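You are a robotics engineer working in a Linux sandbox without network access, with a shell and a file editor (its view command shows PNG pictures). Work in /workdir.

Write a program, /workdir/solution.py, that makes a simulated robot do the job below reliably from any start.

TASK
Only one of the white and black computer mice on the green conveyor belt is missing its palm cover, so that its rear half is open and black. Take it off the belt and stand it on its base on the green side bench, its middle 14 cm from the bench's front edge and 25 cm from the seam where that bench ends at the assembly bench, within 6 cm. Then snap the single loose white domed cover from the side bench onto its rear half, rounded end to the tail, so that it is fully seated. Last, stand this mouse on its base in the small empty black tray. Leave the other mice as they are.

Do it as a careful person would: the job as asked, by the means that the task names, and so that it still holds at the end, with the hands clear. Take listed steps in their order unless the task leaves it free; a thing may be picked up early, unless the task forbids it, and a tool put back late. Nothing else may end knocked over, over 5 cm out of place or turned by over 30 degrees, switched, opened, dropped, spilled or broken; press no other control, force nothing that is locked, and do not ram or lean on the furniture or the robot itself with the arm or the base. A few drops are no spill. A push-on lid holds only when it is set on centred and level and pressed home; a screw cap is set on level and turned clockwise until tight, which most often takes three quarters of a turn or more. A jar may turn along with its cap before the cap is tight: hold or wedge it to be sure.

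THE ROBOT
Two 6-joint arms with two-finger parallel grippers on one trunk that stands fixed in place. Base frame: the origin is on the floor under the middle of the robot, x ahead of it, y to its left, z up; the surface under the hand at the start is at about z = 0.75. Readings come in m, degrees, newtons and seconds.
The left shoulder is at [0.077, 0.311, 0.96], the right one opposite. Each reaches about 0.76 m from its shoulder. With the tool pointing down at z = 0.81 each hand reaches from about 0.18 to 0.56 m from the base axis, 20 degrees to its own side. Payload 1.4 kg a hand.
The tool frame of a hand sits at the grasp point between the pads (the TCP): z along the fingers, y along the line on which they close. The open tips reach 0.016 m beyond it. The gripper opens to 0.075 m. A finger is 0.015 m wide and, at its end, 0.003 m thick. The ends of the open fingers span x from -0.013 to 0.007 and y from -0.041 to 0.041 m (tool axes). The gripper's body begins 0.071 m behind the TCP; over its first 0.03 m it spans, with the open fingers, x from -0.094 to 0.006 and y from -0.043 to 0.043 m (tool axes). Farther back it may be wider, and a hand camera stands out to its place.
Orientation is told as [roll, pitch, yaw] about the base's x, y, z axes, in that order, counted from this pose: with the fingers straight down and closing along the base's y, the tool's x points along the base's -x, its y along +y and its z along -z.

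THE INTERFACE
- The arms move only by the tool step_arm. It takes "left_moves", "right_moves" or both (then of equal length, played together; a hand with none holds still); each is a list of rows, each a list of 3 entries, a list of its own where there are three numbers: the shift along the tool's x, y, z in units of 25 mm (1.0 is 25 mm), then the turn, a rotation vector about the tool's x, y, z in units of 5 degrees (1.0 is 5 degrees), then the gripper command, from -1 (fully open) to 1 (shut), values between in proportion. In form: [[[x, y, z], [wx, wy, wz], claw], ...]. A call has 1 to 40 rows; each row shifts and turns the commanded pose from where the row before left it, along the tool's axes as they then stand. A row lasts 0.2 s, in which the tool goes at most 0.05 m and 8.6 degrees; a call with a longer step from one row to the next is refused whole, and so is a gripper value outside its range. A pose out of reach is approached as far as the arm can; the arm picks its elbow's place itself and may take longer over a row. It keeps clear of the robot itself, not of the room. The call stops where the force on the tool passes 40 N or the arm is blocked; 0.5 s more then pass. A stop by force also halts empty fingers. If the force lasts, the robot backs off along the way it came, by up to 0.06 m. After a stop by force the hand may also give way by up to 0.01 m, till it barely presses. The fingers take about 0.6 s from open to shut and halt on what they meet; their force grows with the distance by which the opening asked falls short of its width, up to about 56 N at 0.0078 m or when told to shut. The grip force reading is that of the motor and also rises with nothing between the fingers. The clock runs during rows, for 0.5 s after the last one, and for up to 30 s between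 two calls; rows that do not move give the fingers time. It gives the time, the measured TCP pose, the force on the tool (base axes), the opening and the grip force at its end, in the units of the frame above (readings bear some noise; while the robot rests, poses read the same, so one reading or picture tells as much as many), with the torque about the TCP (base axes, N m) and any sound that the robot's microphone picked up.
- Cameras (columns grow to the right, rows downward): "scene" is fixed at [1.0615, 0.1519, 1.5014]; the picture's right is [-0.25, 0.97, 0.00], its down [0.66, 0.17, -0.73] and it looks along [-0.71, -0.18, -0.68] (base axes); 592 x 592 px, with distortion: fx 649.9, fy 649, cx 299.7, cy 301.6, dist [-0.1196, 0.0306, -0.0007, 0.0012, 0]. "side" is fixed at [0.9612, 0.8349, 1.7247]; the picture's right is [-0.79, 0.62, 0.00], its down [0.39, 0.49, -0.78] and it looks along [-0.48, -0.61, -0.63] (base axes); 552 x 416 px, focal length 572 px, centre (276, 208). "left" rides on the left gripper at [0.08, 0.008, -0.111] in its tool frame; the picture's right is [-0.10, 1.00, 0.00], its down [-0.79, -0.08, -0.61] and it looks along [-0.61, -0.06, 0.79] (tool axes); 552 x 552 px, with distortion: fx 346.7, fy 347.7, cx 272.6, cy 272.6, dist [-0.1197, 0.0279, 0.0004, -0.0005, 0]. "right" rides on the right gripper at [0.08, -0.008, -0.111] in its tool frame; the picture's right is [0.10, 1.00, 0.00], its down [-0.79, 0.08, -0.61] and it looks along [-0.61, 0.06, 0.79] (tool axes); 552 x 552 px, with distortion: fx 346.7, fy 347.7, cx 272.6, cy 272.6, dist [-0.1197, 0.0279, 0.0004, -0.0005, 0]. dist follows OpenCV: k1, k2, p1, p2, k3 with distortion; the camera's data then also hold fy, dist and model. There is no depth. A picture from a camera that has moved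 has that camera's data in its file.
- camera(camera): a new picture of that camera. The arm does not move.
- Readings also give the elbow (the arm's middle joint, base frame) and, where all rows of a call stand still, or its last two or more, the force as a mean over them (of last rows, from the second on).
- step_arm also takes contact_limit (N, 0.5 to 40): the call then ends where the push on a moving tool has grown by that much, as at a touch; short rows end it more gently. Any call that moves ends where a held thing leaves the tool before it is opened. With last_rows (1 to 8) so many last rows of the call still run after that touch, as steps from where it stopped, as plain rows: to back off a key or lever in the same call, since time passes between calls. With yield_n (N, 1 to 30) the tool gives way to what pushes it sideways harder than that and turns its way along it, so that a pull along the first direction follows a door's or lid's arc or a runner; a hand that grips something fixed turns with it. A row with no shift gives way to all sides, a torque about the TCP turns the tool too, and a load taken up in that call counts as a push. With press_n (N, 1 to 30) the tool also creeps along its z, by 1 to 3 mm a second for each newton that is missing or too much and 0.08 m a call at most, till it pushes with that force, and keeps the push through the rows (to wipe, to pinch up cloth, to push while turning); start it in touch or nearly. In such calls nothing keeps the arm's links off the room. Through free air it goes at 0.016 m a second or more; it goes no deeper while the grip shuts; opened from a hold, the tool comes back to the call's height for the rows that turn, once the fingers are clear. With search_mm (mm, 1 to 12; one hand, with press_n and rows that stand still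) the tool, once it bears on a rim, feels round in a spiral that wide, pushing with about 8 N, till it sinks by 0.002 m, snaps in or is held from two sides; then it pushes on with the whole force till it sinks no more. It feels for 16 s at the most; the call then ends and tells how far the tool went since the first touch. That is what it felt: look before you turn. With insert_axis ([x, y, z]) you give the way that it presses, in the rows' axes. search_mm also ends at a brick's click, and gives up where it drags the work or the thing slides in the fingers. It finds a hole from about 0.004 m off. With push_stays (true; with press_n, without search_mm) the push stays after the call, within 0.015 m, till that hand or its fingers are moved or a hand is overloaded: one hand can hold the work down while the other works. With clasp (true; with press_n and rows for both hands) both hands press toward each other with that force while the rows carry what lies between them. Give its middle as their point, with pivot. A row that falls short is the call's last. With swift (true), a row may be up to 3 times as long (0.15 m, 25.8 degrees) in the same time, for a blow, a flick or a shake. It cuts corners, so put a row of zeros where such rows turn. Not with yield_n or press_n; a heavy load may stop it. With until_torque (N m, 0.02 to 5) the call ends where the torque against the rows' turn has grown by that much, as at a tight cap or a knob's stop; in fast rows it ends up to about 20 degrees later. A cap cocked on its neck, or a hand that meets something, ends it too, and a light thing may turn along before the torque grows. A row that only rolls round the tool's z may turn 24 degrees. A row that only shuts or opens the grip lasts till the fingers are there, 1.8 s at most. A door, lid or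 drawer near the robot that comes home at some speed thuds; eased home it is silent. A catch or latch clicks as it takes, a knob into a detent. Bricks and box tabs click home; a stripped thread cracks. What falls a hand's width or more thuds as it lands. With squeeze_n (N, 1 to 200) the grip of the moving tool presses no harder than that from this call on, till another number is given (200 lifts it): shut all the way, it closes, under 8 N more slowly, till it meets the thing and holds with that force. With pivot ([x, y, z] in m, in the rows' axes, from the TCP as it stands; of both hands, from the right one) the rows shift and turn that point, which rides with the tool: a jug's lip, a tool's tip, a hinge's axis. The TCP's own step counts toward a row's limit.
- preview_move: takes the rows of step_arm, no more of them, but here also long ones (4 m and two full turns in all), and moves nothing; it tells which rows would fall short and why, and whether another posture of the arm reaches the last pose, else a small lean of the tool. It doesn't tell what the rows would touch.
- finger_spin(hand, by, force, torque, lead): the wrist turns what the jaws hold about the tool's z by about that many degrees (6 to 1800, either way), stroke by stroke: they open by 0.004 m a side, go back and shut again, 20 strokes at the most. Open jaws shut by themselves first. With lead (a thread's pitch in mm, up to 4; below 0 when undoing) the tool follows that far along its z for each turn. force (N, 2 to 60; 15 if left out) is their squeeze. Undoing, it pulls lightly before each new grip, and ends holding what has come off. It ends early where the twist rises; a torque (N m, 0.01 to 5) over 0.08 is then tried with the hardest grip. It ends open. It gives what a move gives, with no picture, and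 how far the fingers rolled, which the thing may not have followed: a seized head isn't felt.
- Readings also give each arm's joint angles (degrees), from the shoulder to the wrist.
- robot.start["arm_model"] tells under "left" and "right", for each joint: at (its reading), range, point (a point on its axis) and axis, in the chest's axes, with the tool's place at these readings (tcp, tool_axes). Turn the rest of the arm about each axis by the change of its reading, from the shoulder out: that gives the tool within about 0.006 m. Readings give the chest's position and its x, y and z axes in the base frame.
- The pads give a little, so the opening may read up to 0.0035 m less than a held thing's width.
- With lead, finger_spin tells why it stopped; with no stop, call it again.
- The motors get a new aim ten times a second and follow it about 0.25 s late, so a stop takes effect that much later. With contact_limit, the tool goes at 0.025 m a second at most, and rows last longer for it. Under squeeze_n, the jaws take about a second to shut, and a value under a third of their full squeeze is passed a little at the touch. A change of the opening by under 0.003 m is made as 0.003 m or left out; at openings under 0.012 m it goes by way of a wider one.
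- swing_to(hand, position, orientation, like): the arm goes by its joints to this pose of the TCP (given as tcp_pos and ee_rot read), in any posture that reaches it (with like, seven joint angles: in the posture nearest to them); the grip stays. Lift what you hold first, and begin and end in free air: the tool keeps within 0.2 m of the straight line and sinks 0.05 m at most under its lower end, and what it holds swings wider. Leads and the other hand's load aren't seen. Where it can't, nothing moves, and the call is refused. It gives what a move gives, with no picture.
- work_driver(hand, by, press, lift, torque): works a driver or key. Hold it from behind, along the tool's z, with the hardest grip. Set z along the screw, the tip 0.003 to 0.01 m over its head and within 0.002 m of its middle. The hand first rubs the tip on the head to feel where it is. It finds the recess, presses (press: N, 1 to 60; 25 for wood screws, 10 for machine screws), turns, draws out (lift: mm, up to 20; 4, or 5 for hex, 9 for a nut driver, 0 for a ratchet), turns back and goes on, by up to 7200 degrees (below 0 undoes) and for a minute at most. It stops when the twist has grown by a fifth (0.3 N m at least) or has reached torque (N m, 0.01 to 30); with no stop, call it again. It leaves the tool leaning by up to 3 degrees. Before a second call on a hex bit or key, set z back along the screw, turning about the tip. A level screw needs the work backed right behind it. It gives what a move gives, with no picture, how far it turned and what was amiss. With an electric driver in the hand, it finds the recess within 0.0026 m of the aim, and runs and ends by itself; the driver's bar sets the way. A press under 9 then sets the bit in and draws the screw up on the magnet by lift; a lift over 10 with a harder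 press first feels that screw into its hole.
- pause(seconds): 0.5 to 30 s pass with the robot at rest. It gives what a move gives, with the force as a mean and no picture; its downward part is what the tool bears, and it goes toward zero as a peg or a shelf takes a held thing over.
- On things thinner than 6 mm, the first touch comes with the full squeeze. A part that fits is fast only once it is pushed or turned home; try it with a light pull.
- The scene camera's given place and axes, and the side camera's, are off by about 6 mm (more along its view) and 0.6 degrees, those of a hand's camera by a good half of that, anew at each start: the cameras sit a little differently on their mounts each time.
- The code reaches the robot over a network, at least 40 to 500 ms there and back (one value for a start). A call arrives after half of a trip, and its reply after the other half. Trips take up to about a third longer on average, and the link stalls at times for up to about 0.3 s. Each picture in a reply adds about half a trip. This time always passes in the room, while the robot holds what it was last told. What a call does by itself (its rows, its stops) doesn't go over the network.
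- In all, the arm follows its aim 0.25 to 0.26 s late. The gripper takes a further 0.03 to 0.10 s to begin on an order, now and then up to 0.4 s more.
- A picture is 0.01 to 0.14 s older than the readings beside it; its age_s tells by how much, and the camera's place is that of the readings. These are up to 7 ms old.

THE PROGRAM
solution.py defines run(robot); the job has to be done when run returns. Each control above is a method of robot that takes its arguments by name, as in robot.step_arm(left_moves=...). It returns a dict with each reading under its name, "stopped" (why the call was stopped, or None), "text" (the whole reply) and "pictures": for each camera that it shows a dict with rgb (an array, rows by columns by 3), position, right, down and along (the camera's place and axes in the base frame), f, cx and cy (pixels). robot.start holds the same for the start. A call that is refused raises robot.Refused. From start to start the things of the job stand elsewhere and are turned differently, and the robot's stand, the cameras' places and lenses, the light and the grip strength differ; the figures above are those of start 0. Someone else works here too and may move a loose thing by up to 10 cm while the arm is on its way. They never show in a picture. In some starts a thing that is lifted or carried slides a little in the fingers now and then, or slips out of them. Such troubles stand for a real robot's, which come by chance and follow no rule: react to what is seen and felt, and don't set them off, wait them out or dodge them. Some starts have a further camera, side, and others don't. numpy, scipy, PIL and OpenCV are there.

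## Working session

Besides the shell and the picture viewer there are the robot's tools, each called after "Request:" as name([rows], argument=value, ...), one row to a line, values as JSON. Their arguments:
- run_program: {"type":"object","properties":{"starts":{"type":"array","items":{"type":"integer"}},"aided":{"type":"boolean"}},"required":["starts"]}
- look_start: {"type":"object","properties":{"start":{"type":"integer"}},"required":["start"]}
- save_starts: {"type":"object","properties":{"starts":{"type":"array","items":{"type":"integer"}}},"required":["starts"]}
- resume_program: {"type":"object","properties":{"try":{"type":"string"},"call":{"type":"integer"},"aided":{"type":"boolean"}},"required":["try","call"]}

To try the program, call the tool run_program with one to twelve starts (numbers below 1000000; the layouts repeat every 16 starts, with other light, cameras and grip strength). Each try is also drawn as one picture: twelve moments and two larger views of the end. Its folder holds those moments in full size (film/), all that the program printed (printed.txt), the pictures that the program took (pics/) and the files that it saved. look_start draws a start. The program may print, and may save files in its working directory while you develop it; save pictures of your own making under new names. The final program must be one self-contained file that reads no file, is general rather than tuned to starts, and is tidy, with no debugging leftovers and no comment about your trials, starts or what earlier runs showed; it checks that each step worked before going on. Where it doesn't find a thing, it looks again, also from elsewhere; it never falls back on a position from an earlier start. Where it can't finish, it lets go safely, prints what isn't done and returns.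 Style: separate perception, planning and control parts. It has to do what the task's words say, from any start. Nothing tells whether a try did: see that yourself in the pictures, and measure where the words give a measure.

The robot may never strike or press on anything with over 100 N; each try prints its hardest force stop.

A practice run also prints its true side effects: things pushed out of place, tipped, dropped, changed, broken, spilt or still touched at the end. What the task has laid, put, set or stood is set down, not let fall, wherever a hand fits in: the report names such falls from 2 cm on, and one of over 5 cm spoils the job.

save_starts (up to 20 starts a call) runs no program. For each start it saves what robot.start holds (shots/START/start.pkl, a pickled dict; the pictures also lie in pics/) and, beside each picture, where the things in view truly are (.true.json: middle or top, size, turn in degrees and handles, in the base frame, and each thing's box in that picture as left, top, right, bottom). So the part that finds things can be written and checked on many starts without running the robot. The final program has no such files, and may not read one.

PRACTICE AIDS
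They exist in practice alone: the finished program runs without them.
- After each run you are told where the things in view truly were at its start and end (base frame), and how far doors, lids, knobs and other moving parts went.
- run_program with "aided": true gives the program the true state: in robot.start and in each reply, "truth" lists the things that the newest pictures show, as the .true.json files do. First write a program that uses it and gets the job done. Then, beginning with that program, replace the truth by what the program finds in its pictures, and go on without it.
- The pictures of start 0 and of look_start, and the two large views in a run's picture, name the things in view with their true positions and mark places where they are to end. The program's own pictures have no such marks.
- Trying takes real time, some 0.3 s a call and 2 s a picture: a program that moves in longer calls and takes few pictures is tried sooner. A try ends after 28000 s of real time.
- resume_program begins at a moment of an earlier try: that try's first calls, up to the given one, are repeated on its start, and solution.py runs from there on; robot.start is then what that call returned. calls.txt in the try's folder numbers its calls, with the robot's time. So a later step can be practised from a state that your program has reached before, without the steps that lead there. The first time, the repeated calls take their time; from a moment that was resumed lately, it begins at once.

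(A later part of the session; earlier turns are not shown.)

```bash
cd /workdir; mkdir -p dev; cat > dev/mont.py <<'E'
import sys,cv2,numpy as np
def mont(files,out,cols=4,size=None,labels=None):
    ims=[cv2.imread(f) if isinstance(f,str) else f for f in files]
    if size: ims=[cv2.resize(i,(size,int(i.shape[0]*size/i.shape[1])),interpolation=cv2.INTER_AREA if size<i.shape[1] else cv2.INTER_CUBIC) for i in ims]
    h=max(i.shape[0] for i in ims); w=max(i.shape[1] for i in ims)
    rows=(len(ims)+cols-1)//cols
    M=np.zeros((rows*h,cols*w,3),np.uint8)
    for k,i in enumerate(ims):
        i=i.copy()
        if labels: cv2.putText(i,str(labels[k]),(5,18),0,0.6,(0,255,255),2)
        M[(k//cols)*h:(k//cols)*h+i.shape[0],(k%cols)*w:(k%cols)*w+i.shape[1]]=i
    cv2.imwrite(out,M)
E
cd dev; python3 -c "
from mont import *
mont([f'../shots/{s}/pics/000_scene.png' for s in range(0,8)],'m1.png',4,480,range(0,8))
mont([f'../shots/{s}/pics/000_scene.png' for s in range(8,16)],'m2.png',4,480,range(8,16))
"
cd ..; python3 -c "
import pickle
for s in range(16):
    d=pickle.load(open(f'shots/{s}/start.pkl','rb'))
    print(s,d['left_tcp_pos'],d['right_tcp_pos'],d['chest position'],d['pictures']['scene']['position'],d['pictures']['scene']['along'],d['pictures']['scene']['f'],d['pictures']['right']['f'],d['pictures']['right']['rgb'].shape,list(d['pictures']))
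"
```

```text
0 [0.3386, 0.5088, 0.9512] [0.3085, -0.1229, 0.9499] [-0.0001, -0.0, 0.96] [1.0615 0.1519 1.5014] [-0.7086 -0.1849 -0.6809] 649.9 346.7 (552, 552, 3) ['scene', 'right', 'left', 'side']
1 [0.2603, 0.4684, 0.9861] [0.3579, -0.1629, 0.9491] [0.0001, 0.0, 0.96] [ 1.2603 -0.0159  1.7333] [-0.7405  0.056  -0.6697] 643.5 346.7 (552, 552, 3) ['scene', 'right', 'left', 'side']
2 [0.2598, 0.4665, 1.0047] [0.3164, -0.1013, 0.9494] [0.0001, 0.0001, 0.96] [1.4112 0.3101 1.581 ] [-0.8082 -0.1726 -0.563 ] 654.2 346.7 (552, 552, 3) ['scene', 'right', 'left', 'side']
3 [0.3491, 0.4945, 0.9499] [0.3262, -0.2221, 0.9491] [-0.0001, 0.0, 0.9601] [ 0.8028 -0.3138  1.6711] [-0.4668  0.2965 -0.8332] 553.7 346.7 (552, 552, 3) ['scene', 'right', 'left', 'side']
4 [0.3253, 0.5299, 0.9507] [0.3054, -0.1323, 1.0003] [-0.0001, 0.0001, 0.96] [0.5801 0.6362 1.6257] [-0.2666 -0.6224 -0.7359] 645.4 346.7 (552, 552, 3) ['scene', 'right', 'left', 'side']
5 [0.3132, 0.1191, 0.9843] [0.3438, -0.2401, 0.9495] [0.0, -0.0001, 0.9599] [1.2065 0.3772 1.7291] [-0.6554 -0.325  -0.6818] 710.0 346.7 (552, 552, 3) ['scene', 'right', 'left', 'side']
6 [0.3152, 0.5356, 0.9506] [0.3141, -0.1117, 0.9487] [-0.0001, 0.0001, 0.9599] [ 0.9675 -0.0623  1.6491] [-0.5545  0.0943 -0.8268] 619.9 346.7 (552, 552, 3) ['scene', 'right', 'left', 'side']
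7 [0.2749, 0.4513, 1.0015] [0.3023, -0.1389, 0.9831] [0.0001, -0.0, 0.9599] [1.3878 0.3302 1.595 ] [-0.7882 -0.2049 -0.5803] 636.0 346.7 (552, 552, 3) ['scene', 'right', 'left', 'side']
8 [0.2783, 0.445, 0.9831] [0.3595, -0.164, 0.9496] [0.0002, -0.0001, 0.9599] [ 1.1561 -0.2074  1.4469] [-0.7649  0.1758 -0.6196] 506.2 346.7 (552, 552, 3) ['scene', 'right', 'left', 'side']
9 [0.3214, 0.5332, 0.9493] [0.3171, -0.0994, 0.9484] [-0.0, -0.0001, 0.96] [1.1665 0.0957 1.467 ] [-0.7798 -0.0182 -0.6258] 459.6 346.7 (552, 552, 3) ['scene', 'right', 'left', 'side']
10 [0.2396, 0.4884, 0.9791] [0.3253, -0.0711, 0.9483] [-0.0001, -0.0001, 0.9599] [0.8844 0.6104 1.5042] [-0.5726 -0.4483 -0.6864] 549.0 346.7 (552, 552, 3) ['scene', 'right', 'left', 'side']
11 [0.3127, 0.5376, 0.9493] [0.2632, -0.0738, 1.0149] [0.0001, -0.0, 0.9599] [1.0784 0.1782 1.9332] [-0.5547 -0.1119 -0.8245] 710.0 346.7 (552, 552, 3) ['scene', 'right', 'left', 'side']
12 [0.3452, 0.2797, 0.9814] [0.3233, -0.0885, 0.9485] [0.0001, -0.0002, 0.9599] [1.7307 0.1662 1.7464] [-0.8395 -0.0625 -0.5397] 710.0 346.7 (552, 552, 3) ['scene', 'right', 'left', 'side']
13 [0.2683, 0.4535, 0.9976] [0.3503, -0.1827, 0.9492] [-0.0002, -0.0001, 0.9601] [1.2223 0.3786 1.8281] [-0.6146 -0.2772 -0.7385] 710.0 346.7 (552, 552, 3) ['scene', 'right', 'left', 'side']
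14 [0.3405, 0.5075, 0.9507] [0.306, -0.1317, 1.0124] [0.0001, -0.0002, 0.9599] [1.2062 0.1577 1.4058] [-0.7965 -0.0717 -0.6004] 479.6 346.7 (552, 552, 3) ['scene', 'right', 'left', 'side']
15 [0.3218, 0.5323, 0.9503] [0.3009, -0.1438, 0.9855] [-0.0001, -0.0001, 0.9601] [ 1.1171 -0.1044  1.469 ] [-0.7547  0.0999 -0.6484] 588.3 346.7 (552, 552, 3) ['scene', 'right', 'left', 'side']
```

View /workdir/dev/m1.png

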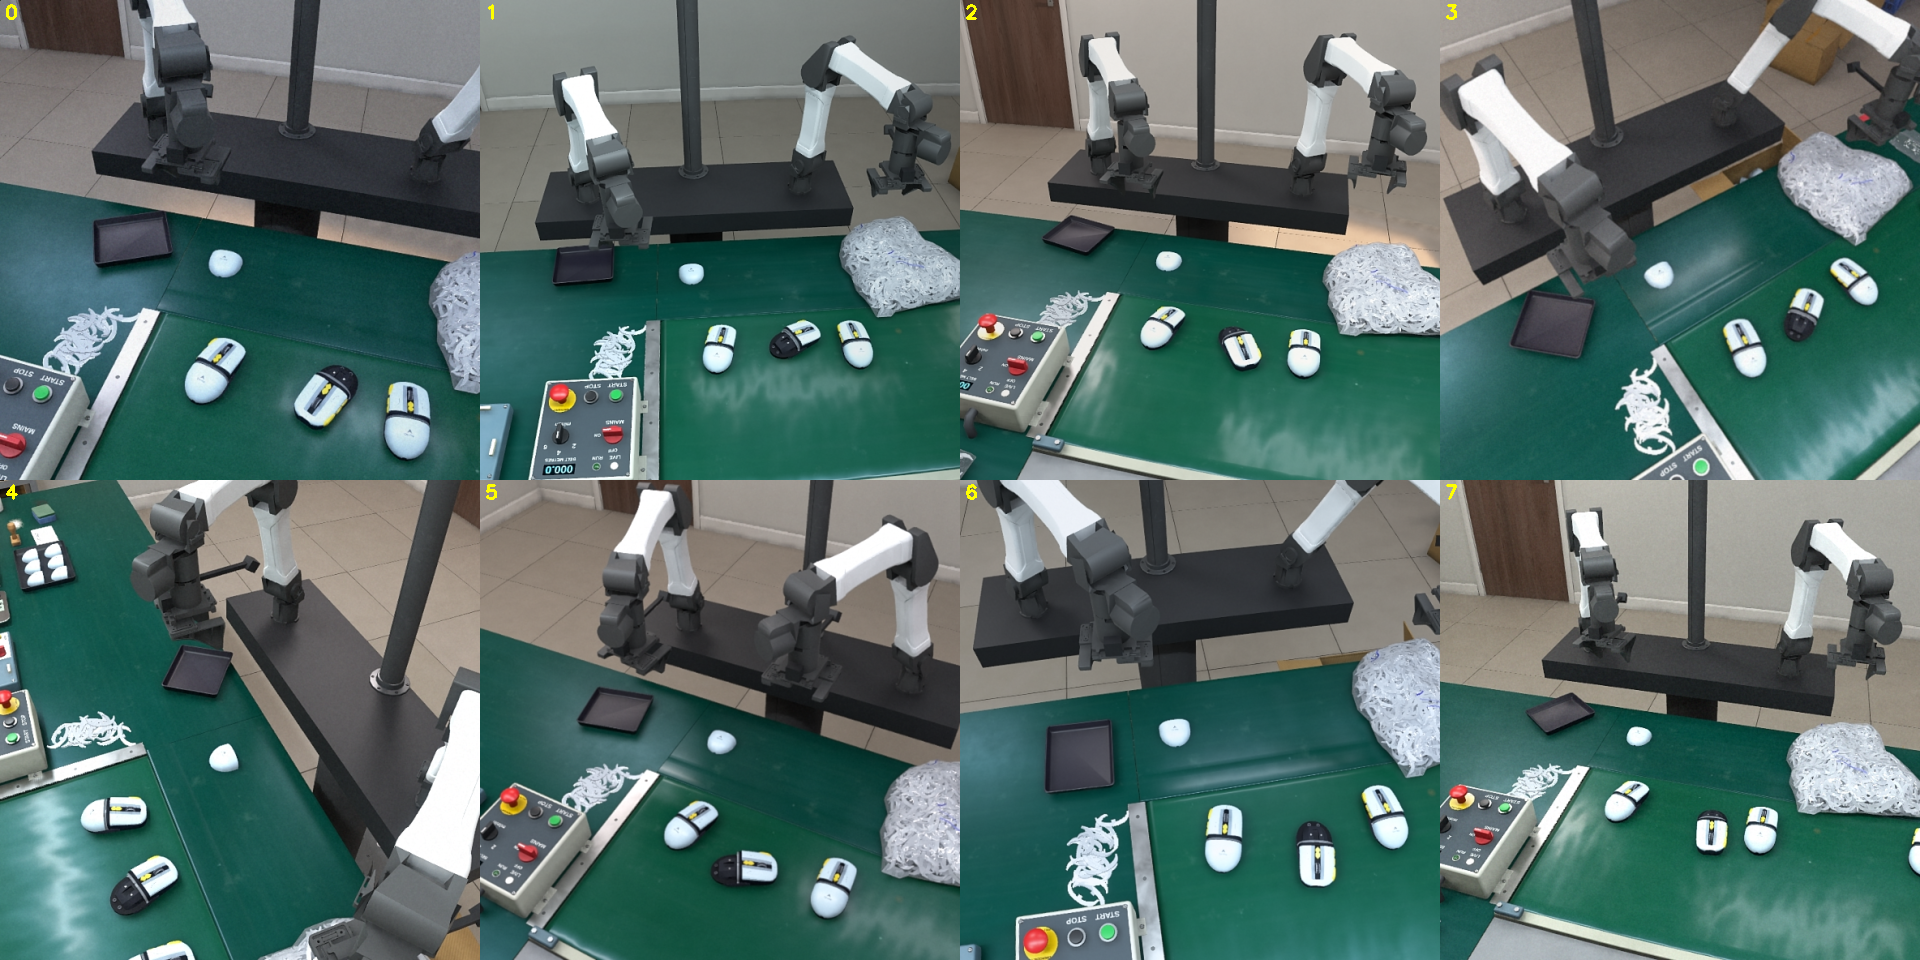

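View /workdir/dev/m2.png

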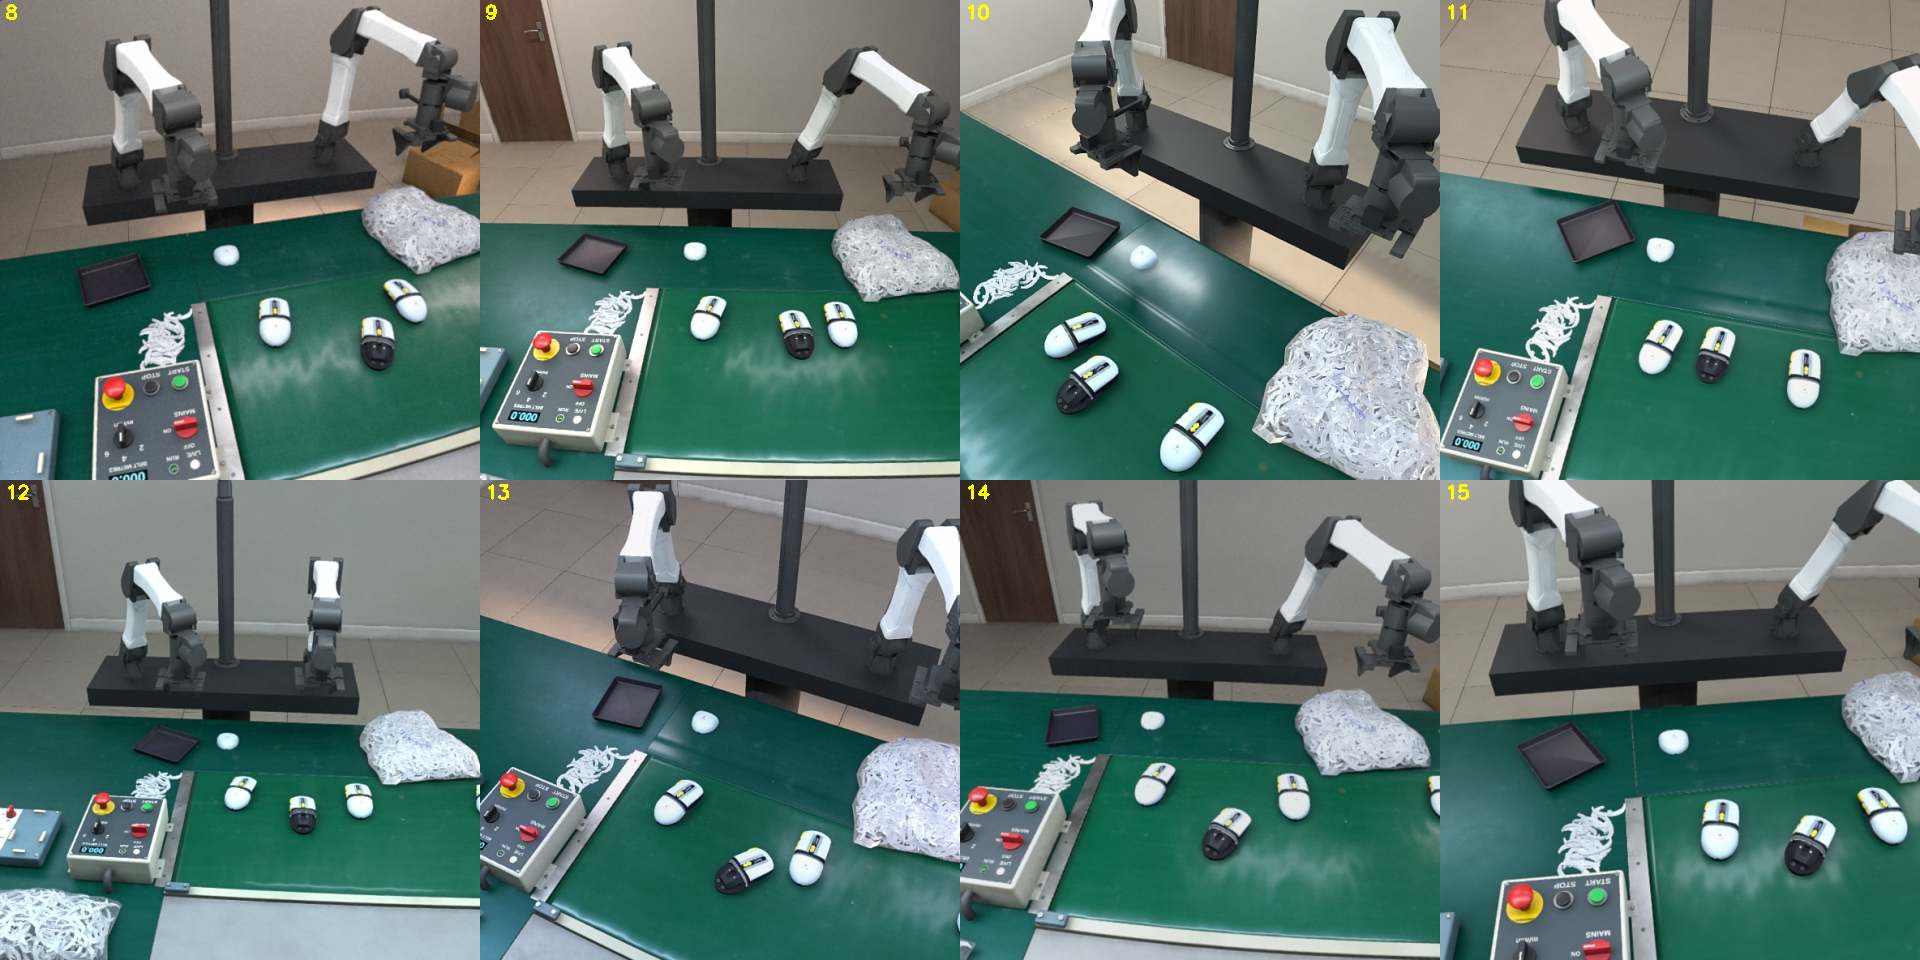

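```bash
cd /workdir; cat > dev/base0.py <<'E'
import numpy as np, pickle, time
from scipy.spatial.transform import Rotation as Rot
R0=np.diag([-1.,1,-1])
def pose(r,h): return np.array(r[h+'_tcp_pos']), Rot.from_euler('xyz',r[h+'_ee_rot'],degrees=True).as_matrix()@R0
def eul(R): return Rot.from_matrix(R@R0).as_euler('xyz',degrees=True)
def Rof(yaw,tilt=0,roll=0): return Rot.from_euler('xyz',[roll,-tilt,yaw],degrees=True).as_matrix()@R0
def rows(p,R,p1,R1,g,step=0.03,ang=7):
    rv=Rot.from_matrix(R.T@R1).as_rotvec()
    n=int(max(1,np.ceil(np.linalg.norm(p1-p)/step),np.ceil(np.degrees(np.linalg.norm(rv))/ang)))
    out=[];Rc=R.copy()
    for i in range(n):
        out.append([list(Rc.T@(p1-p)/n/0.025),list(np.degrees(rv)/n/5),g]); Rc=Rc@Rot.from_rotvec(rv/n).as_matrix()
    return out
E
cat dev/base0.py > solution.py; cat >> solution.py <<'E'
def run(robot):
    r=robot.start
    print([m for m in dir(robot) if not m.startswith('_')])
    print(r.get('truth'))
    log=[]
    def show(r,h='right'):
        print(r['t'],r[h+'_tcp_pos'],r[h+'_ee_rot'],r[h+'_wrist_force'],r[h+'_joint angles'],r['stopped'],list(r['pictures']))
        log.append(r)
    z=[[0,0,0],[0,0,0],-1]
    r=robot.step_arm(right_moves=[z]); print(r['text']); print(r.keys()); show(r)
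    r=robot.step_arm(right_moves=[z]); show(r)
    r=robot.step_arm(right_moves=[[[0,0,2],[0,0,0],-1]]); show(r)
    r=robot.step_arm(right_moves=[z]); show(r)
    r=robot.pause(seconds=1); show(r); print(r['text'])
    for i in range(4):
        r=robot.step_arm(right_moves=[[[0,0.04,0],[0,0,0],-1]]); show(r)
    pv=robot.preview_move(right_moves=[[[0,0,2],[0,0,0],-1],[[-20,0,0],[0,0,0],-1]]); print(pv)
    r=robot.swing_to(hand='right',position=[0.34,-0.07,0.82],orientation=[0,0,0]); show(r); print(r['text'])
    r=robot.camera(camera='right'); print(r['text']); print(r.keys()); log.append(r)
    r=robot.swing_to(hand='right',position=[0.34,-0.07,0.82],orientation=[0,0,90]); show(r)
    r=robot.camera(camera='right'); log.append(r)
    r=robot.swing_to(hand='left',position=[0.56,0.18,0.86],orientation=[0,-25,-20]); show(r,'left')
    r=robot.camera(camera='left'); log.append(r)
    r=robot.swing_to(hand='left',position=[0.57,0.18,0.815],orientation=[0,-25,-26]); show(r,'left')
    r=robot.camera(camera='left'); log.append(r)
    print(r.get('truth'))
    pickle.dump(log,open('log.pkl','wb'))
E
```

```text
(no output)
```

Request:
run_program(starts=[0], aided=true)

```text
start 0: the program ran to its end; ended at 14 s after 18 calls; force stops 0; side effects: none; picture: runs/002_start0/film.png
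truly, at the start (base frame, m): loose-covered mouse middle [0.583, 0.174, 0.772], turned 64.0 degrees; side bench top [0.34, 0.08, 0.75], turned -90.0 degrees; black tray top [0.318, -0.278, 0.754], turned 28.0 degrees; bag of light guides middle [0.355, 0.5, 0.798], turned -90.0 degrees; white palm cover middle [0.34, -0.07, 0.762], turned -90.0 degrees; black parts tray middle [0.318, -0.278, 0.76], turned 28.0 degrees; frosted light guide middle [0.515, -0.215, 0.757], turned -81.0 degrees; left mouse button middle [0.554, 0.639, 0.78], turned to -0.0 degrees (shut 0.0, open 1.0); frosted light guide middle [0.53, -0.238, 0.759], turned 0.0 degrees; left mouse button middle [0.558, -0.024, 0.78], turned to -0.0 degrees (shut 0.0, open 1.0); frosted light guide middle [0.543, -0.225, 0.752], turned -157.0 degrees; frosted light guide middle [0.545, -0.239, 0.758], turned -134.0 degrees; yellow thumb button middle [0.568, -0.04, 0.775], slid to -0.0 (shut 0.0, open 0.001); scroll wheel middle [0.555, -0.004, 0.777], turned to -0.0 degrees (shut 0.0, open 360.0); right mouse button middle [0.562, 0.674, 0.78], turned to -0.0 degrees (shut 0.0, open 1.0); frosted light guide middle [0.548, -0.251, 0.76], turned -110.0 degrees
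truly, at the end (base frame, m): loose-covered mouse middle [0.583, 0.174, 0.772], turned 64.0 degrees; side bench top [0.34, 0.08, 0.75], turned -90.0 degrees; black tray top [0.318, -0.278, 0.754], turned 28.0 degrees; frosted light guide middle [0.573, 0.179, 0.781], turned 64.0 degrees; yellow speed button middle [0.591, 0.17, 0.787], slid to -0.0 (shut 0.0, open 0.001); white palm cover middle [0.34, -0.07, 0.762], turned -90.0 degrees; yellow thumb button middle [0.607, 0.196, 0.775], slid to -0.0 (shut 0.0, open 0.001); right mouse button middle [0.598, 0.146, 0.78], turned to -0.0 degrees (shut 0.0, open 1.0); left mouse button middle [0.614, 0.179, 0.78], turned to -0.0 degrees (shut 0.0, open 1.0); scroll wheel middle [0.614, 0.159, 0.777], turned to -0.0 degrees (shut 0.0, open 360.0); yellow thumb button middle [0.588, 0.269, 0.775], slid to -0.0 (shut 0.0, open 0.001); left mouse button middle [0.574, 0.282, 0.78], turned to -0.0 degrees (shut 0.0, open 1.0); yellow speed button middle [0.591, 0.3, 0.787], slid to -0.0 (shut 0.0, open 0.001); scroll wheel middle [0.566, 0.3, 0.777], turned to -0.0 degrees (shut 0.0, open 360.0); frosted light guide middle [0.611, 0.3, 0.781], turned -90.0 degrees; finished mouse middle [0.601, 0.3, 0.772], turned -90.0 degrees
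truly, parts that move: left mouse button turns from 0 (shut) to 1 (open) degrees: -0 at the start, -0 to -0 on the way, -0 at the end; left mouse button turns from 0 (shut) to 1 (open) degrees: -0 at the start, -0 to -0 on the way, -0 at the end; yellow thumb button slides from 0 (shut) to 1 (open) mm: -0 at the start, -0 to -0 on the way, -0 at the end; scroll wheel turns from 0 (shut) to 360 (open) degrees: -0 at the start, -0 to -0 on the way, -0 at the end; right mouse button turns from 0 (shut) to 1 (open) degrees: -0 at the start, -0 to -0 on the way, -0 at the end; left mouse button turns from 0 (shut) to 1 (open) degrees: -0 at the start, -0 to -0 on the way, -0 at the end; yellow speed button slides from 0 (shut) to 1 (open) mm: -0 at the start, -0 to -0 on the way, -0 at the end; left mouse button turns from 0 (shut) to 1 (open) degrees: -0 at the start, -0 to -0 on the way, -0 at the end
me': 'loose-covered mouse', 'centre': [0.583, 0.174, 0.772], 'size': [0.066, 0.126, 0.039], 'yaw': 64.0, 'tilt': 0, 'foot_top_z': [0.753, 0.792]}, {'name': 'side bench', 'top': [0.34, 0.08, 0.75], 'size': [0.42, 0.25], 'yaw': -90.0}, {'name': 'black tray', 'top': [0.318, -0.278, 0.754], 'size': [0.126, 0.146], 'yaw': 28.0}, {'name': 'frosted light guide', 'centre': [0.573, 0.179, 0.781], 'size': [0.065, 0.004, 0.023], 'yaw': 64.0, 'tilt': 0, 'foot_top_z': [0.769, 0.793]}, {'name': 'yellow speed button', 'centre': [0.591, 0.17, 0.787], 'moves': 'slides', 'axis': [0.0, 0.0, -1.0], 'now': -0.0, 'shut_open': [0.0, 0.001]}, {'name': 'white palm cover', 'centre': [0.34, -0.07, 0.762], 'size': [0.066, 0.049, 0.031], 'yaw': -90.0, 'tilt': 9, 'foot_top_z': [0.743, 0.781]}, {'name': 'yellow thumb button', 'centre': [0.607, 0.196, 0.775], 'moves': 'slides', 'axis': [-0.44, -0.9, 0.0], 'now':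 -0.0, 'shut_open': [0.0, 0.001]}, {'name': 'right mouse button', 'centre': [0.598, 0.146, 0.78], 'handles': [[0.614, 0.141, 0.78]], 'moves': 'turns', 'axis': [0.44, 0.9, 0.0], 'pivot': [0.58, 0.175, 0.787], 'now': -0.0, 'shut_open': [0.0, 1.0]}, {'name': 'left mouse button', 'centre': [0.614, 0.179, 0.78], 'handles': [[0.628, 0.17, 0.78]], 'moves': 'turns', 'axis': [0.44, 0.9, 0.0], 'pivot': [0.58, 0.175, 0.787], 'now': -0.0, 'shut_open': [0.0, 1.0]}, {'name': 'scroll wheel', 'centre': [0.614, 0.159, 0.777], 'moves': 'turns', 'axis': [0.44, 0.9, 0.0], 'pivot': [0.614, 0.159, 0.777], 'now': -0.0, 'shut_open': [0.0, 360.0]}, {'name': 'yellow thumb button', 'centre': [0.588, 0.269, 0.775], 'moves': 'slides', 'axis': [0.0, 1.0, 0.0], 'now': -0.0, 'shut_open': [0.0, 0.001]}, {'name': 'left mouse button', 'centre': [0.574, 0.282, 0.78], 'handles': [[0.558, 0.284, 0.78]], 'moves': 'turns', 'axis': [0.0, -1.0, 0.0], 'pivot': [0.603, 0.3, 0.787], 'now': -0.0, 'shut_open': [0.0, 1.0]}, {'name': 'yellow speed button', 'centre': [0.591, 0.3, 0.787], 'moves': 'slides', 'axis': [0.0, 0.0, -1.0], 'now': -0.0, 'shut_open': [0.0, 0.001]}, {'name': 'scroll wheel', 'centre': [0.566, 0.3, 0.777], 'moves': 'turns', 'axis': [0.0, -1.0, 0.0], 'pivot': [0.566, 0.3, 0.777], 'now': -0.0, 'shut_open': [0.0, 360.0]}, {'name': 'frosted light guide', 'centre': [0.611, 0.3, 0.781], 'size': [0.065, 0.004, 0.023], 'yaw': -90.0, 'tilt': 0, 'foot_top_z': [0.769, 0.793]}, {'name': 'finished mouse', 'centre': [0.601, 0.3, 0.772], 'size': [0.066, 0.126, 0.039], 'yaw': -90.0, 'tilt': 0, 'foot_top_z': [0.753, 0.792]}]
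```

```bash
cd /workdir; ls -R runs/002_start0 | head -60; cut -c1-700 runs/002_start0/printed.txt | head -120; cat runs/002_start0/calls.txt | cut -c1-150
```

```text
runs/002_start0:
calls.txt
film
film.png
log.pkl
pics
printed.txt
solution.py

runs/002_start0/film:
00_0s.png
01_0s.png
02_6s.png
03_6s.png
04_6s.png
05_6s.png
06_11s.png
07_11s.png
08_11s.png
09_11s.png
10_14s.png
11_14s.png

runs/002_start0/pics:
000_left.json
000_left.png
000_right.json
000_right.png
000_scene.json
000_scene.png
000_side.json
000_side.png
013_right.json
013_right.png
016_right.json
016_right.png
018_left.json
018_left.png
020_left.json
020_left.png
['Refused', 'start']
[{'name': 'loose-covered mouse', 'centre': [0.583, 0.174, 0.772], 'size': [0.066, 0.126, 0.039], 'yaw': 64.0, 'tilt': 0, 'foot_top_z': [0.753, 0.792]}, {'name': 'side bench', 'top': [0.34, 0.08, 0.75], 'size': [0.42, 0.25], 'yaw': -90.0}, {'name': 'black tray', 'top': [0.318, -0.278, 0.754], 'size': [0.126, 0.146], 'yaw': 28.0}, {'name': 'bag of light guides', 'centre': [0.355, 0.5, 0.798], 'size': [0.342, 0.349, 0.095], 'yaw': -90.0, 'tilt': 0, 'foot_top_z': [0.75, 0.846]}, {'name': 'white palm cover', 'centre': [0.34, -0.07, 0.762], 'size': [0.066, 0.049, 0.031], 'yaw': -90.0, 'tilt': 9, 'foot_top_z': [0.743, 0.781]}, {'name': 'black parts tray', 'centre': [0.318, -0.278, 0.76], 'size': [0
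t: 0.8
left_tcp_pos: [0.3386, 0.5088, 0.9512]
left_ee_rot: [0.7, -0.2, 0.1]
left_wrist_force: [-0.7, 0.2, 0.1]
left_mean force: [0.44, -0.3, -0.15]
left_torque: [0.01, 0.0, 0.04]
left_finger_gap: 0.0749
left_grip_force: 0.0
left_joint angles: [-32.7, 24.6, 0.0, 81.1, 73.8, 90.5, -32.7]
left_elbow: [0.1691, 0.3698, 1.1999]
right_tcp_pos: [0.3085, -0.1228, 0.95]
right_ee_rot: [0.6, 0.1, 0.2]
right_wrist_force: [-0.7, -0.4, -0.4]
right_mean force: [-0.15, -0.07, 0.1]
right_torque: [0.0, -0.03, 0.02]
right_finger_gap: 0.0749
right_grip_force: 0.1
right_joint angles: [31.0, 15.4, 0.0, 94.0, 70.4, 89.5, 30.7]
right_elbow: [0.1368, -0.254, 1.215]
right joints allow a turn about the tool's z of: [90.0, -160.0]
chest position: [-0.0001, -0.0, 0.96]
chest axes: [[1.0, 0.0, 0.0], [0.0, 1.0, 0.0], [0.0, 0.0, 1.0]]
dict_keys(['stopped', 'text', 't', 'left_tcp_pos', 'left_ee_rot', 'left_wrist_force', 'left_mean force', 'left_torque', 'left_finger_gap', 'left_grip_force', 'left_joint angles', 'left_elbow', 'right_tcp_pos', 'right_ee_rot', 'right_wrist_force', 'right_mean force', 'right_torque', 'right_finger_gap', 'right_grip_force', 'right_joint angles', 'right_elbow', "right joints allow a turn about the tool's z of", 'chest position', 'chest axes', 'truth', 'pictures'])
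0.8 [0.3085, -0.1228, 0.95] [0.6, 0.1, 0.2] [-0.7, -0.4, -0.4] [31.0, 15.4, 0.0, 94.0, 70.4, 89.5, 30.7] None []
1.7 [0.3085, -0.1228, 0.95] [0.6, 0.1, 0.2] [-0.7, 0.0, 0.0] [31.0, 15.4, 0.0, 94.0, 70.4, 89.5, 30.7] None []
2.5 [0.3104, -0.1214, 0.9034] [0.9, -0.5, 0.2] [1.7, 1.1, 2.2] [31.0, 17.2, 0.0, 102.2, 59.7, 89.5, 30.8] None []
3.3 [0.3098, -0.1215, 0.9029] [0.8, -0.4, 0.3] [0.9, 0.3, 1.6] [31.0, 17.2, 0.0, 102.4, 59.6, 89.5, 30.8] None []
4.9 [0.3098, -0.1216, 0.9028] [0.8, -0.4, 0.3] [0.7, 0.5, 1.5] [31.0, 17.2, 0.0, 102.4, 59.6, 89.5, 30.8] None []
t: 4.9
left_tcp_pos: [0.3386, 0.5088, 0.9512]
left_ee_rot: [0.7, -0.2, 0.1]
left_wrist_force: [-0.5, 0.4, -0.6]
left_mean force: [0.16, 0.18, -0.11]
left_torque: [0.0, 0.02, 0.02]
left_finger_gap: 0.0749
left_grip_force: 0.0
left_joint angles: [-32.7, 24.6, 0.0, 81.1, 73.8, 90.5, -32.7]
left_elbow: [0.1691, 0.3698, 1.1999]
right_tcp_pos: [0.3098, -0.1216, 0.9028]
right_ee_rot: [0.8, -0.4, 0.3]
right_wrist_force: [0.7, 0.5, 1.5]
right_mean force: [0.88, 0.2, 1.51]
right_torque: [0.0, 0.03, -0.02]
right_finger_gap: 0.0749
right_grip_force: 0.0
right_joint angles: [31.0, 17.2, 0.0, 102.4, 59.6, 89.5, 30.8]
right_elbow: [0.1439, -0.249, 1.212]
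chest position: [-0.0001, -0.0, 0.96]
chest axes: [[1.0, 0.0, 0.0], [0.0, 1.0, 0.0], [0.0, 0.0, 1.0]]
5.7 [0.3097, -0.1216, 0.9027] [0.8, -0.4, 0.3] [2.4, 0.7, 1.7] [31.1, 17.2, 0.0, 102.4, 59.6, 89.5, 30.8] None []
6.6 [0.3093, -0.121, 0.9026] [0.8, -0.3, 0.3] [-0.7, -1.3, 1.8] [31.2, 17.2, 0.0, 102.4, 59.6, 89.5, 30.8] None []
7.4 [0.3085, -0.1201, 0.9027] [0.8, -0.3, 0.4] [-1.6, -1.6, 0.2] [31.4, 17.2, 0.0, 102.4, 59.6, 89.5, 31.0] None []
8.2 [0.308, -0.1193, 0.9018] [0.7, -0.2, 0.4] [-1.2, -1.1, -0.3] [31.5, 17.4, 0.0, 102.4, 59.7, 89.5, 31.2] None []
{'stopped': None, 'text': 'right hand would fall short: row 2 (row 2: joint 4 at its end (1 is at the shoulder); short by 0.305 m and 0.0 degrees; no clear posture reaches the last pose from here)', 'right hand would fall short': 'row 2 (row 2: joint 4 at its end (1 is at the shoulder); short by 0.305 m and 0.0 degrees; no clear posture reaches the last pose from here)', 'truth': [{'name': 'loose-covered mouse', 'centre': [0.583, 0.174, 0.772], 'size': [0.066, 0.126, 0.039], 'yaw': 64.0, 'tilt': 0, 'foot_top_z': [0.753, 0.792]}, {'name': 'side bench', 'top': [0.34, 0.08, 0.75], 'size': [0.42, 0.25], 'yaw': -90.0}, {'name': 'black tray', 'top': [0.318, -0.278, 0.754], 'size': [0.126, 0.146], 
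9.3 [0.3384, -0.0721, 0.8214] [0.3, 0.1, -0.1] [-5.9, -3.8, 0.2] [35.1, 34.7, 0.0, 96.3, 49.0, 89.7, 35.2] None []
t: 9.3
left_tcp_pos: [0.3384, 0.5091, 0.9512]
left_ee_rot: [0.7, -0.2, 0.1]
left_wrist_force: [-0.9, -0.4, -0.1]
left_torque: [0.01, 0.02, -0.01]
left_finger_gap: 0.0749
left_grip_force: 0.1
left_joint angles: [-32.8, 24.6, 0.0, 81.1, 73.8, 90.5, -32.7]
left_elbow: [0.1691, 0.3698, 1.1999]
right_tcp_pos: [0.3384, -0.0721, 0.8214]
right_ee_rot: [0.3, 0.1, -0.1]
right_wrist_force: [-5.9, -3.8, 0.2]
right_torque: [-0.02, 0.08, 0.03]
right_finger_gap: 0.0749
right_grip_force: 0.0
right_joint angles: [35.1, 34.7, 0.0, 96.3, 49.0, 89.7, 35.2]
right_elbow: [0.199, -0.2019, 1.1769]
chest position: [-0.0001, -0.0, 0.96]
chest axes: [[1.0, 0.0, 0.0], [0.0, 1.0, 0.0], [0.0, 0.0, 1.0]]
taken
dict_keys(['stopped', 'text', 'taken', 'truth', 'pictures'])
10.8 [0.3396, -0.0697, 0.8178] [0.3, 0.2, 89.9] [4.1, 4.4, -1.2] [44.4, 34.8, 0.0, 97.0, 48.6, 89.9, -45.5] None []
12.4 [0.5595, 0.1759, 0.8656] [-0.1, -25.7, -20.4] [-3.3, -0.1, 0.3] [13.4, 43.9, 0.0, 71.0, 39.5, 86.9, -6.3] None []
13.4 [0.5684, 0.1788, 0.8183] [0.0, -24.9, -25.8] [-3.9, 1.6, 0.3] [12.7, 49.8, 0.0, 71.2, 34.6, 84.5, -11.9] None []
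[{'name': 'loose-covered mouse', 'centre': [0.583, 0.174, 0.772], 'size': [0.066, 0.126, 0.039], 'yaw': 64.0, 'tilt': 0, 'foot_top_z': [0.753, 0.792]}, {'name': 'side bench', 'top': [0.34, 0.08, 0.75], 'size': [0.42, 0.25], 'yaw': -90.0}, {'name': 'black tray', 'top': [0.318, -0.278, 0.754], 'size': [0.126, 0.146], 'yaw': 28.0}, {'name': 'frosted light guide', 'centre': [0.573, 0.179, 0.781], 'size': [0.065, 0.004, 0.023], 'yaw': 64.0, 'tilt': 0, 'foot_top_z': [0.769, 0.793]}, {'name': 'yellow speed button', 'centre': [0.591, 0.17, 0.787], 'moves': 'slides', 'axis': [0.0, 0.0, -1.0], 'now': -0.0, 'shut_open': [0.0, 0.001]}, {'name': 'white palm cover', 'centre': [0.34, -0.07, 0.762], 'size':
1 0.8 s step_arm
2 1.7 s step_arm
3 2.5 s step_arm
4 3.3 s step_arm
5 4.9 s pause
6 5.7 s step_arm
7 6.6 s step_arm
8 7.4 s step_arm
9 8.2 s step_arm
10 8.3 s preview_move
11 9.3 s swing_to
12 9.5 s camera
13 10.8 s swing_to
14 11.0 s camera
15 12.4 s swing_to
16 12.5 s camera
17 13.4 s swing_to
18 13.6 s camera
```

```bash
cd /workdir/dev; python3 -c "
from mont import *
d='../runs/002_start0/pics/'
mont([d+'013_right.png',d+'016_right.png',d+'018_left.png',d+'020_left.png'],'m1.png',2,800)
"
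```

```text
(no output)
```

View /workdir/dev/m1.png

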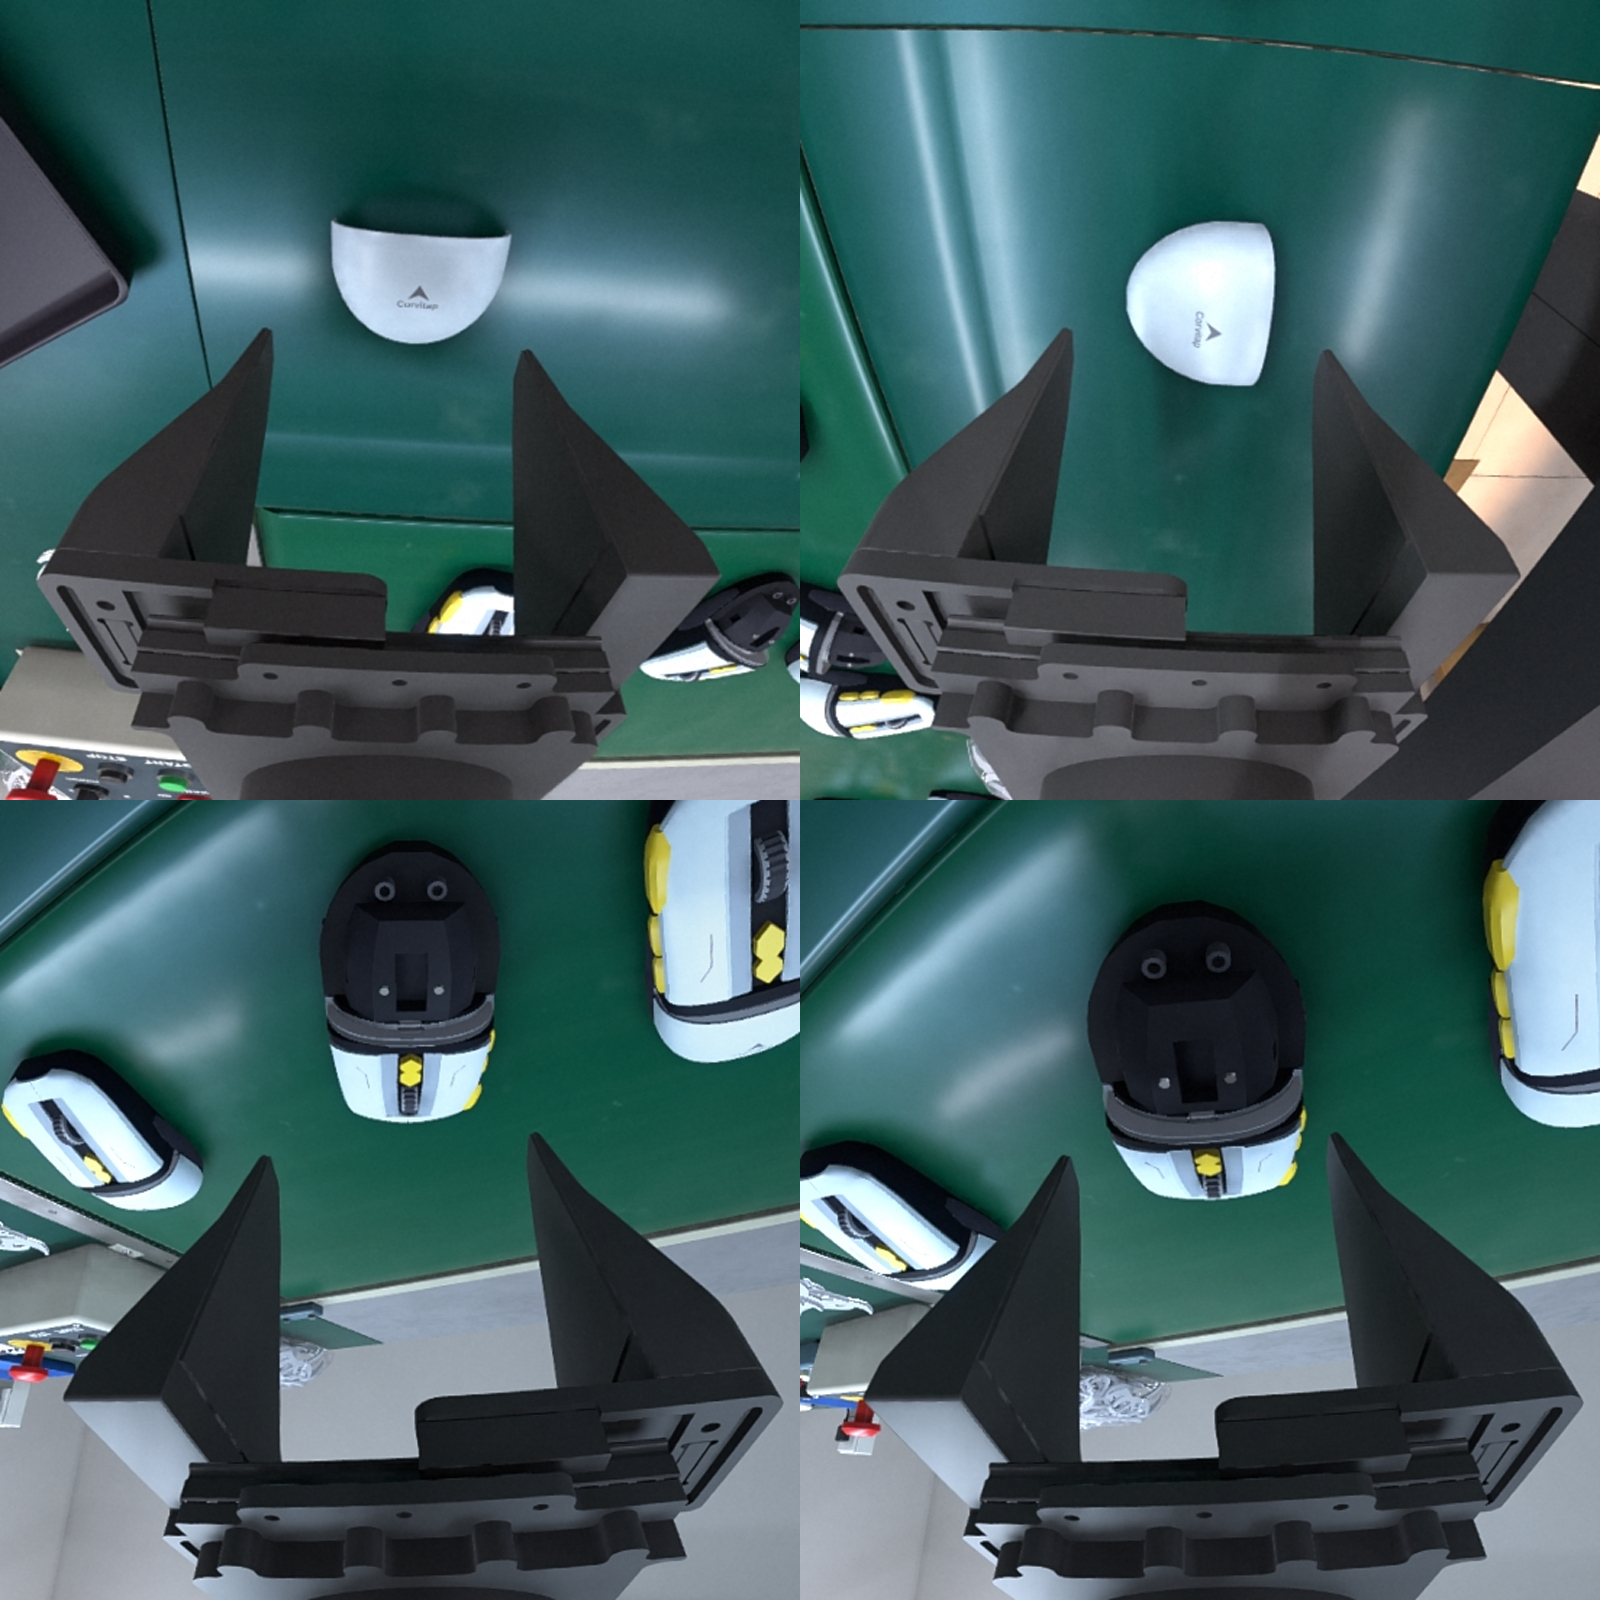

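```bash
cd /workdir/dev; cat > cam0.py <<'E'
import numpy as np, json, cv2
def camR(c):
    R=np.array([c['right'],c['down'],c['along']],float).T
    u,s,v=np.linalg.svd(R); return u@v
def K(c): return np.array([[c['f'],0,c['cx']],[0,c.get('fy',c['f']),c['cy']],[0,0,1.]])
def D(c): return np.array(c.get('dist',[0,0,0,0,0]),float)
def proj(c,P,R=None,p=None):
    R=camR(c) if R is None else R; p=np.array(c['position']) if p is None else p
    Q=(np.atleast_2d(P)-p)@R
    return cv2.projectPoints(Q,np.zeros(3),np.zeros(3),K(c),D(c))[0][:,0]
def rays(c,uv):
    n=cv2.undistortPoints(np.array(uv,float).reshape(-1,1,2),K(c),D(c))[:,0]
    return np.c_[n,np.ones(len(n))]
E
python3 -c "
from cam0 import *
from mont import *
import pickle
L=pickle.load(open('../runs/002_start0/log.pkl','rb'))
ims=[]
for r in L:
    for n,c in r['pictures'].items():
        im=cv2.resize(c['rgb'][:,:,::-1],None,fx=1.5,fy=1.5)
        print(c['position'],c['along'],c['age_s'])
        for t in r['truth']:
            if 'centre' in t:
                u=(proj(c,t['centre'])[0]+.5)*1.5
                cv2.circle(im,(int(u[0]),int(u[1])),3,(0,0,255),-1); cv2.putText(im,t['name'][:14],(int(u[0]),int(u[1])),0,0.4,(0,255,255))
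                if 'box' in t: print(t['name'],t['box'])
        ims.append(im[:600])
mont(ims,'m1.png',2)
"
```

```text
[ 0.2581 -0.0807  0.9332] [ 0.607   0.0631 -0.7922] 0.03
[ 0.3481 -0.15    0.9298] [-0.0626  0.607  -0.7922] 0.026
[0.4501 0.2271 0.9309] [ 0.816  -0.3645 -0.4487] 0.027
[0.4643 0.2379 0.8856] [ 0.7716 -0.4383 -0.461 ] 0.035
```

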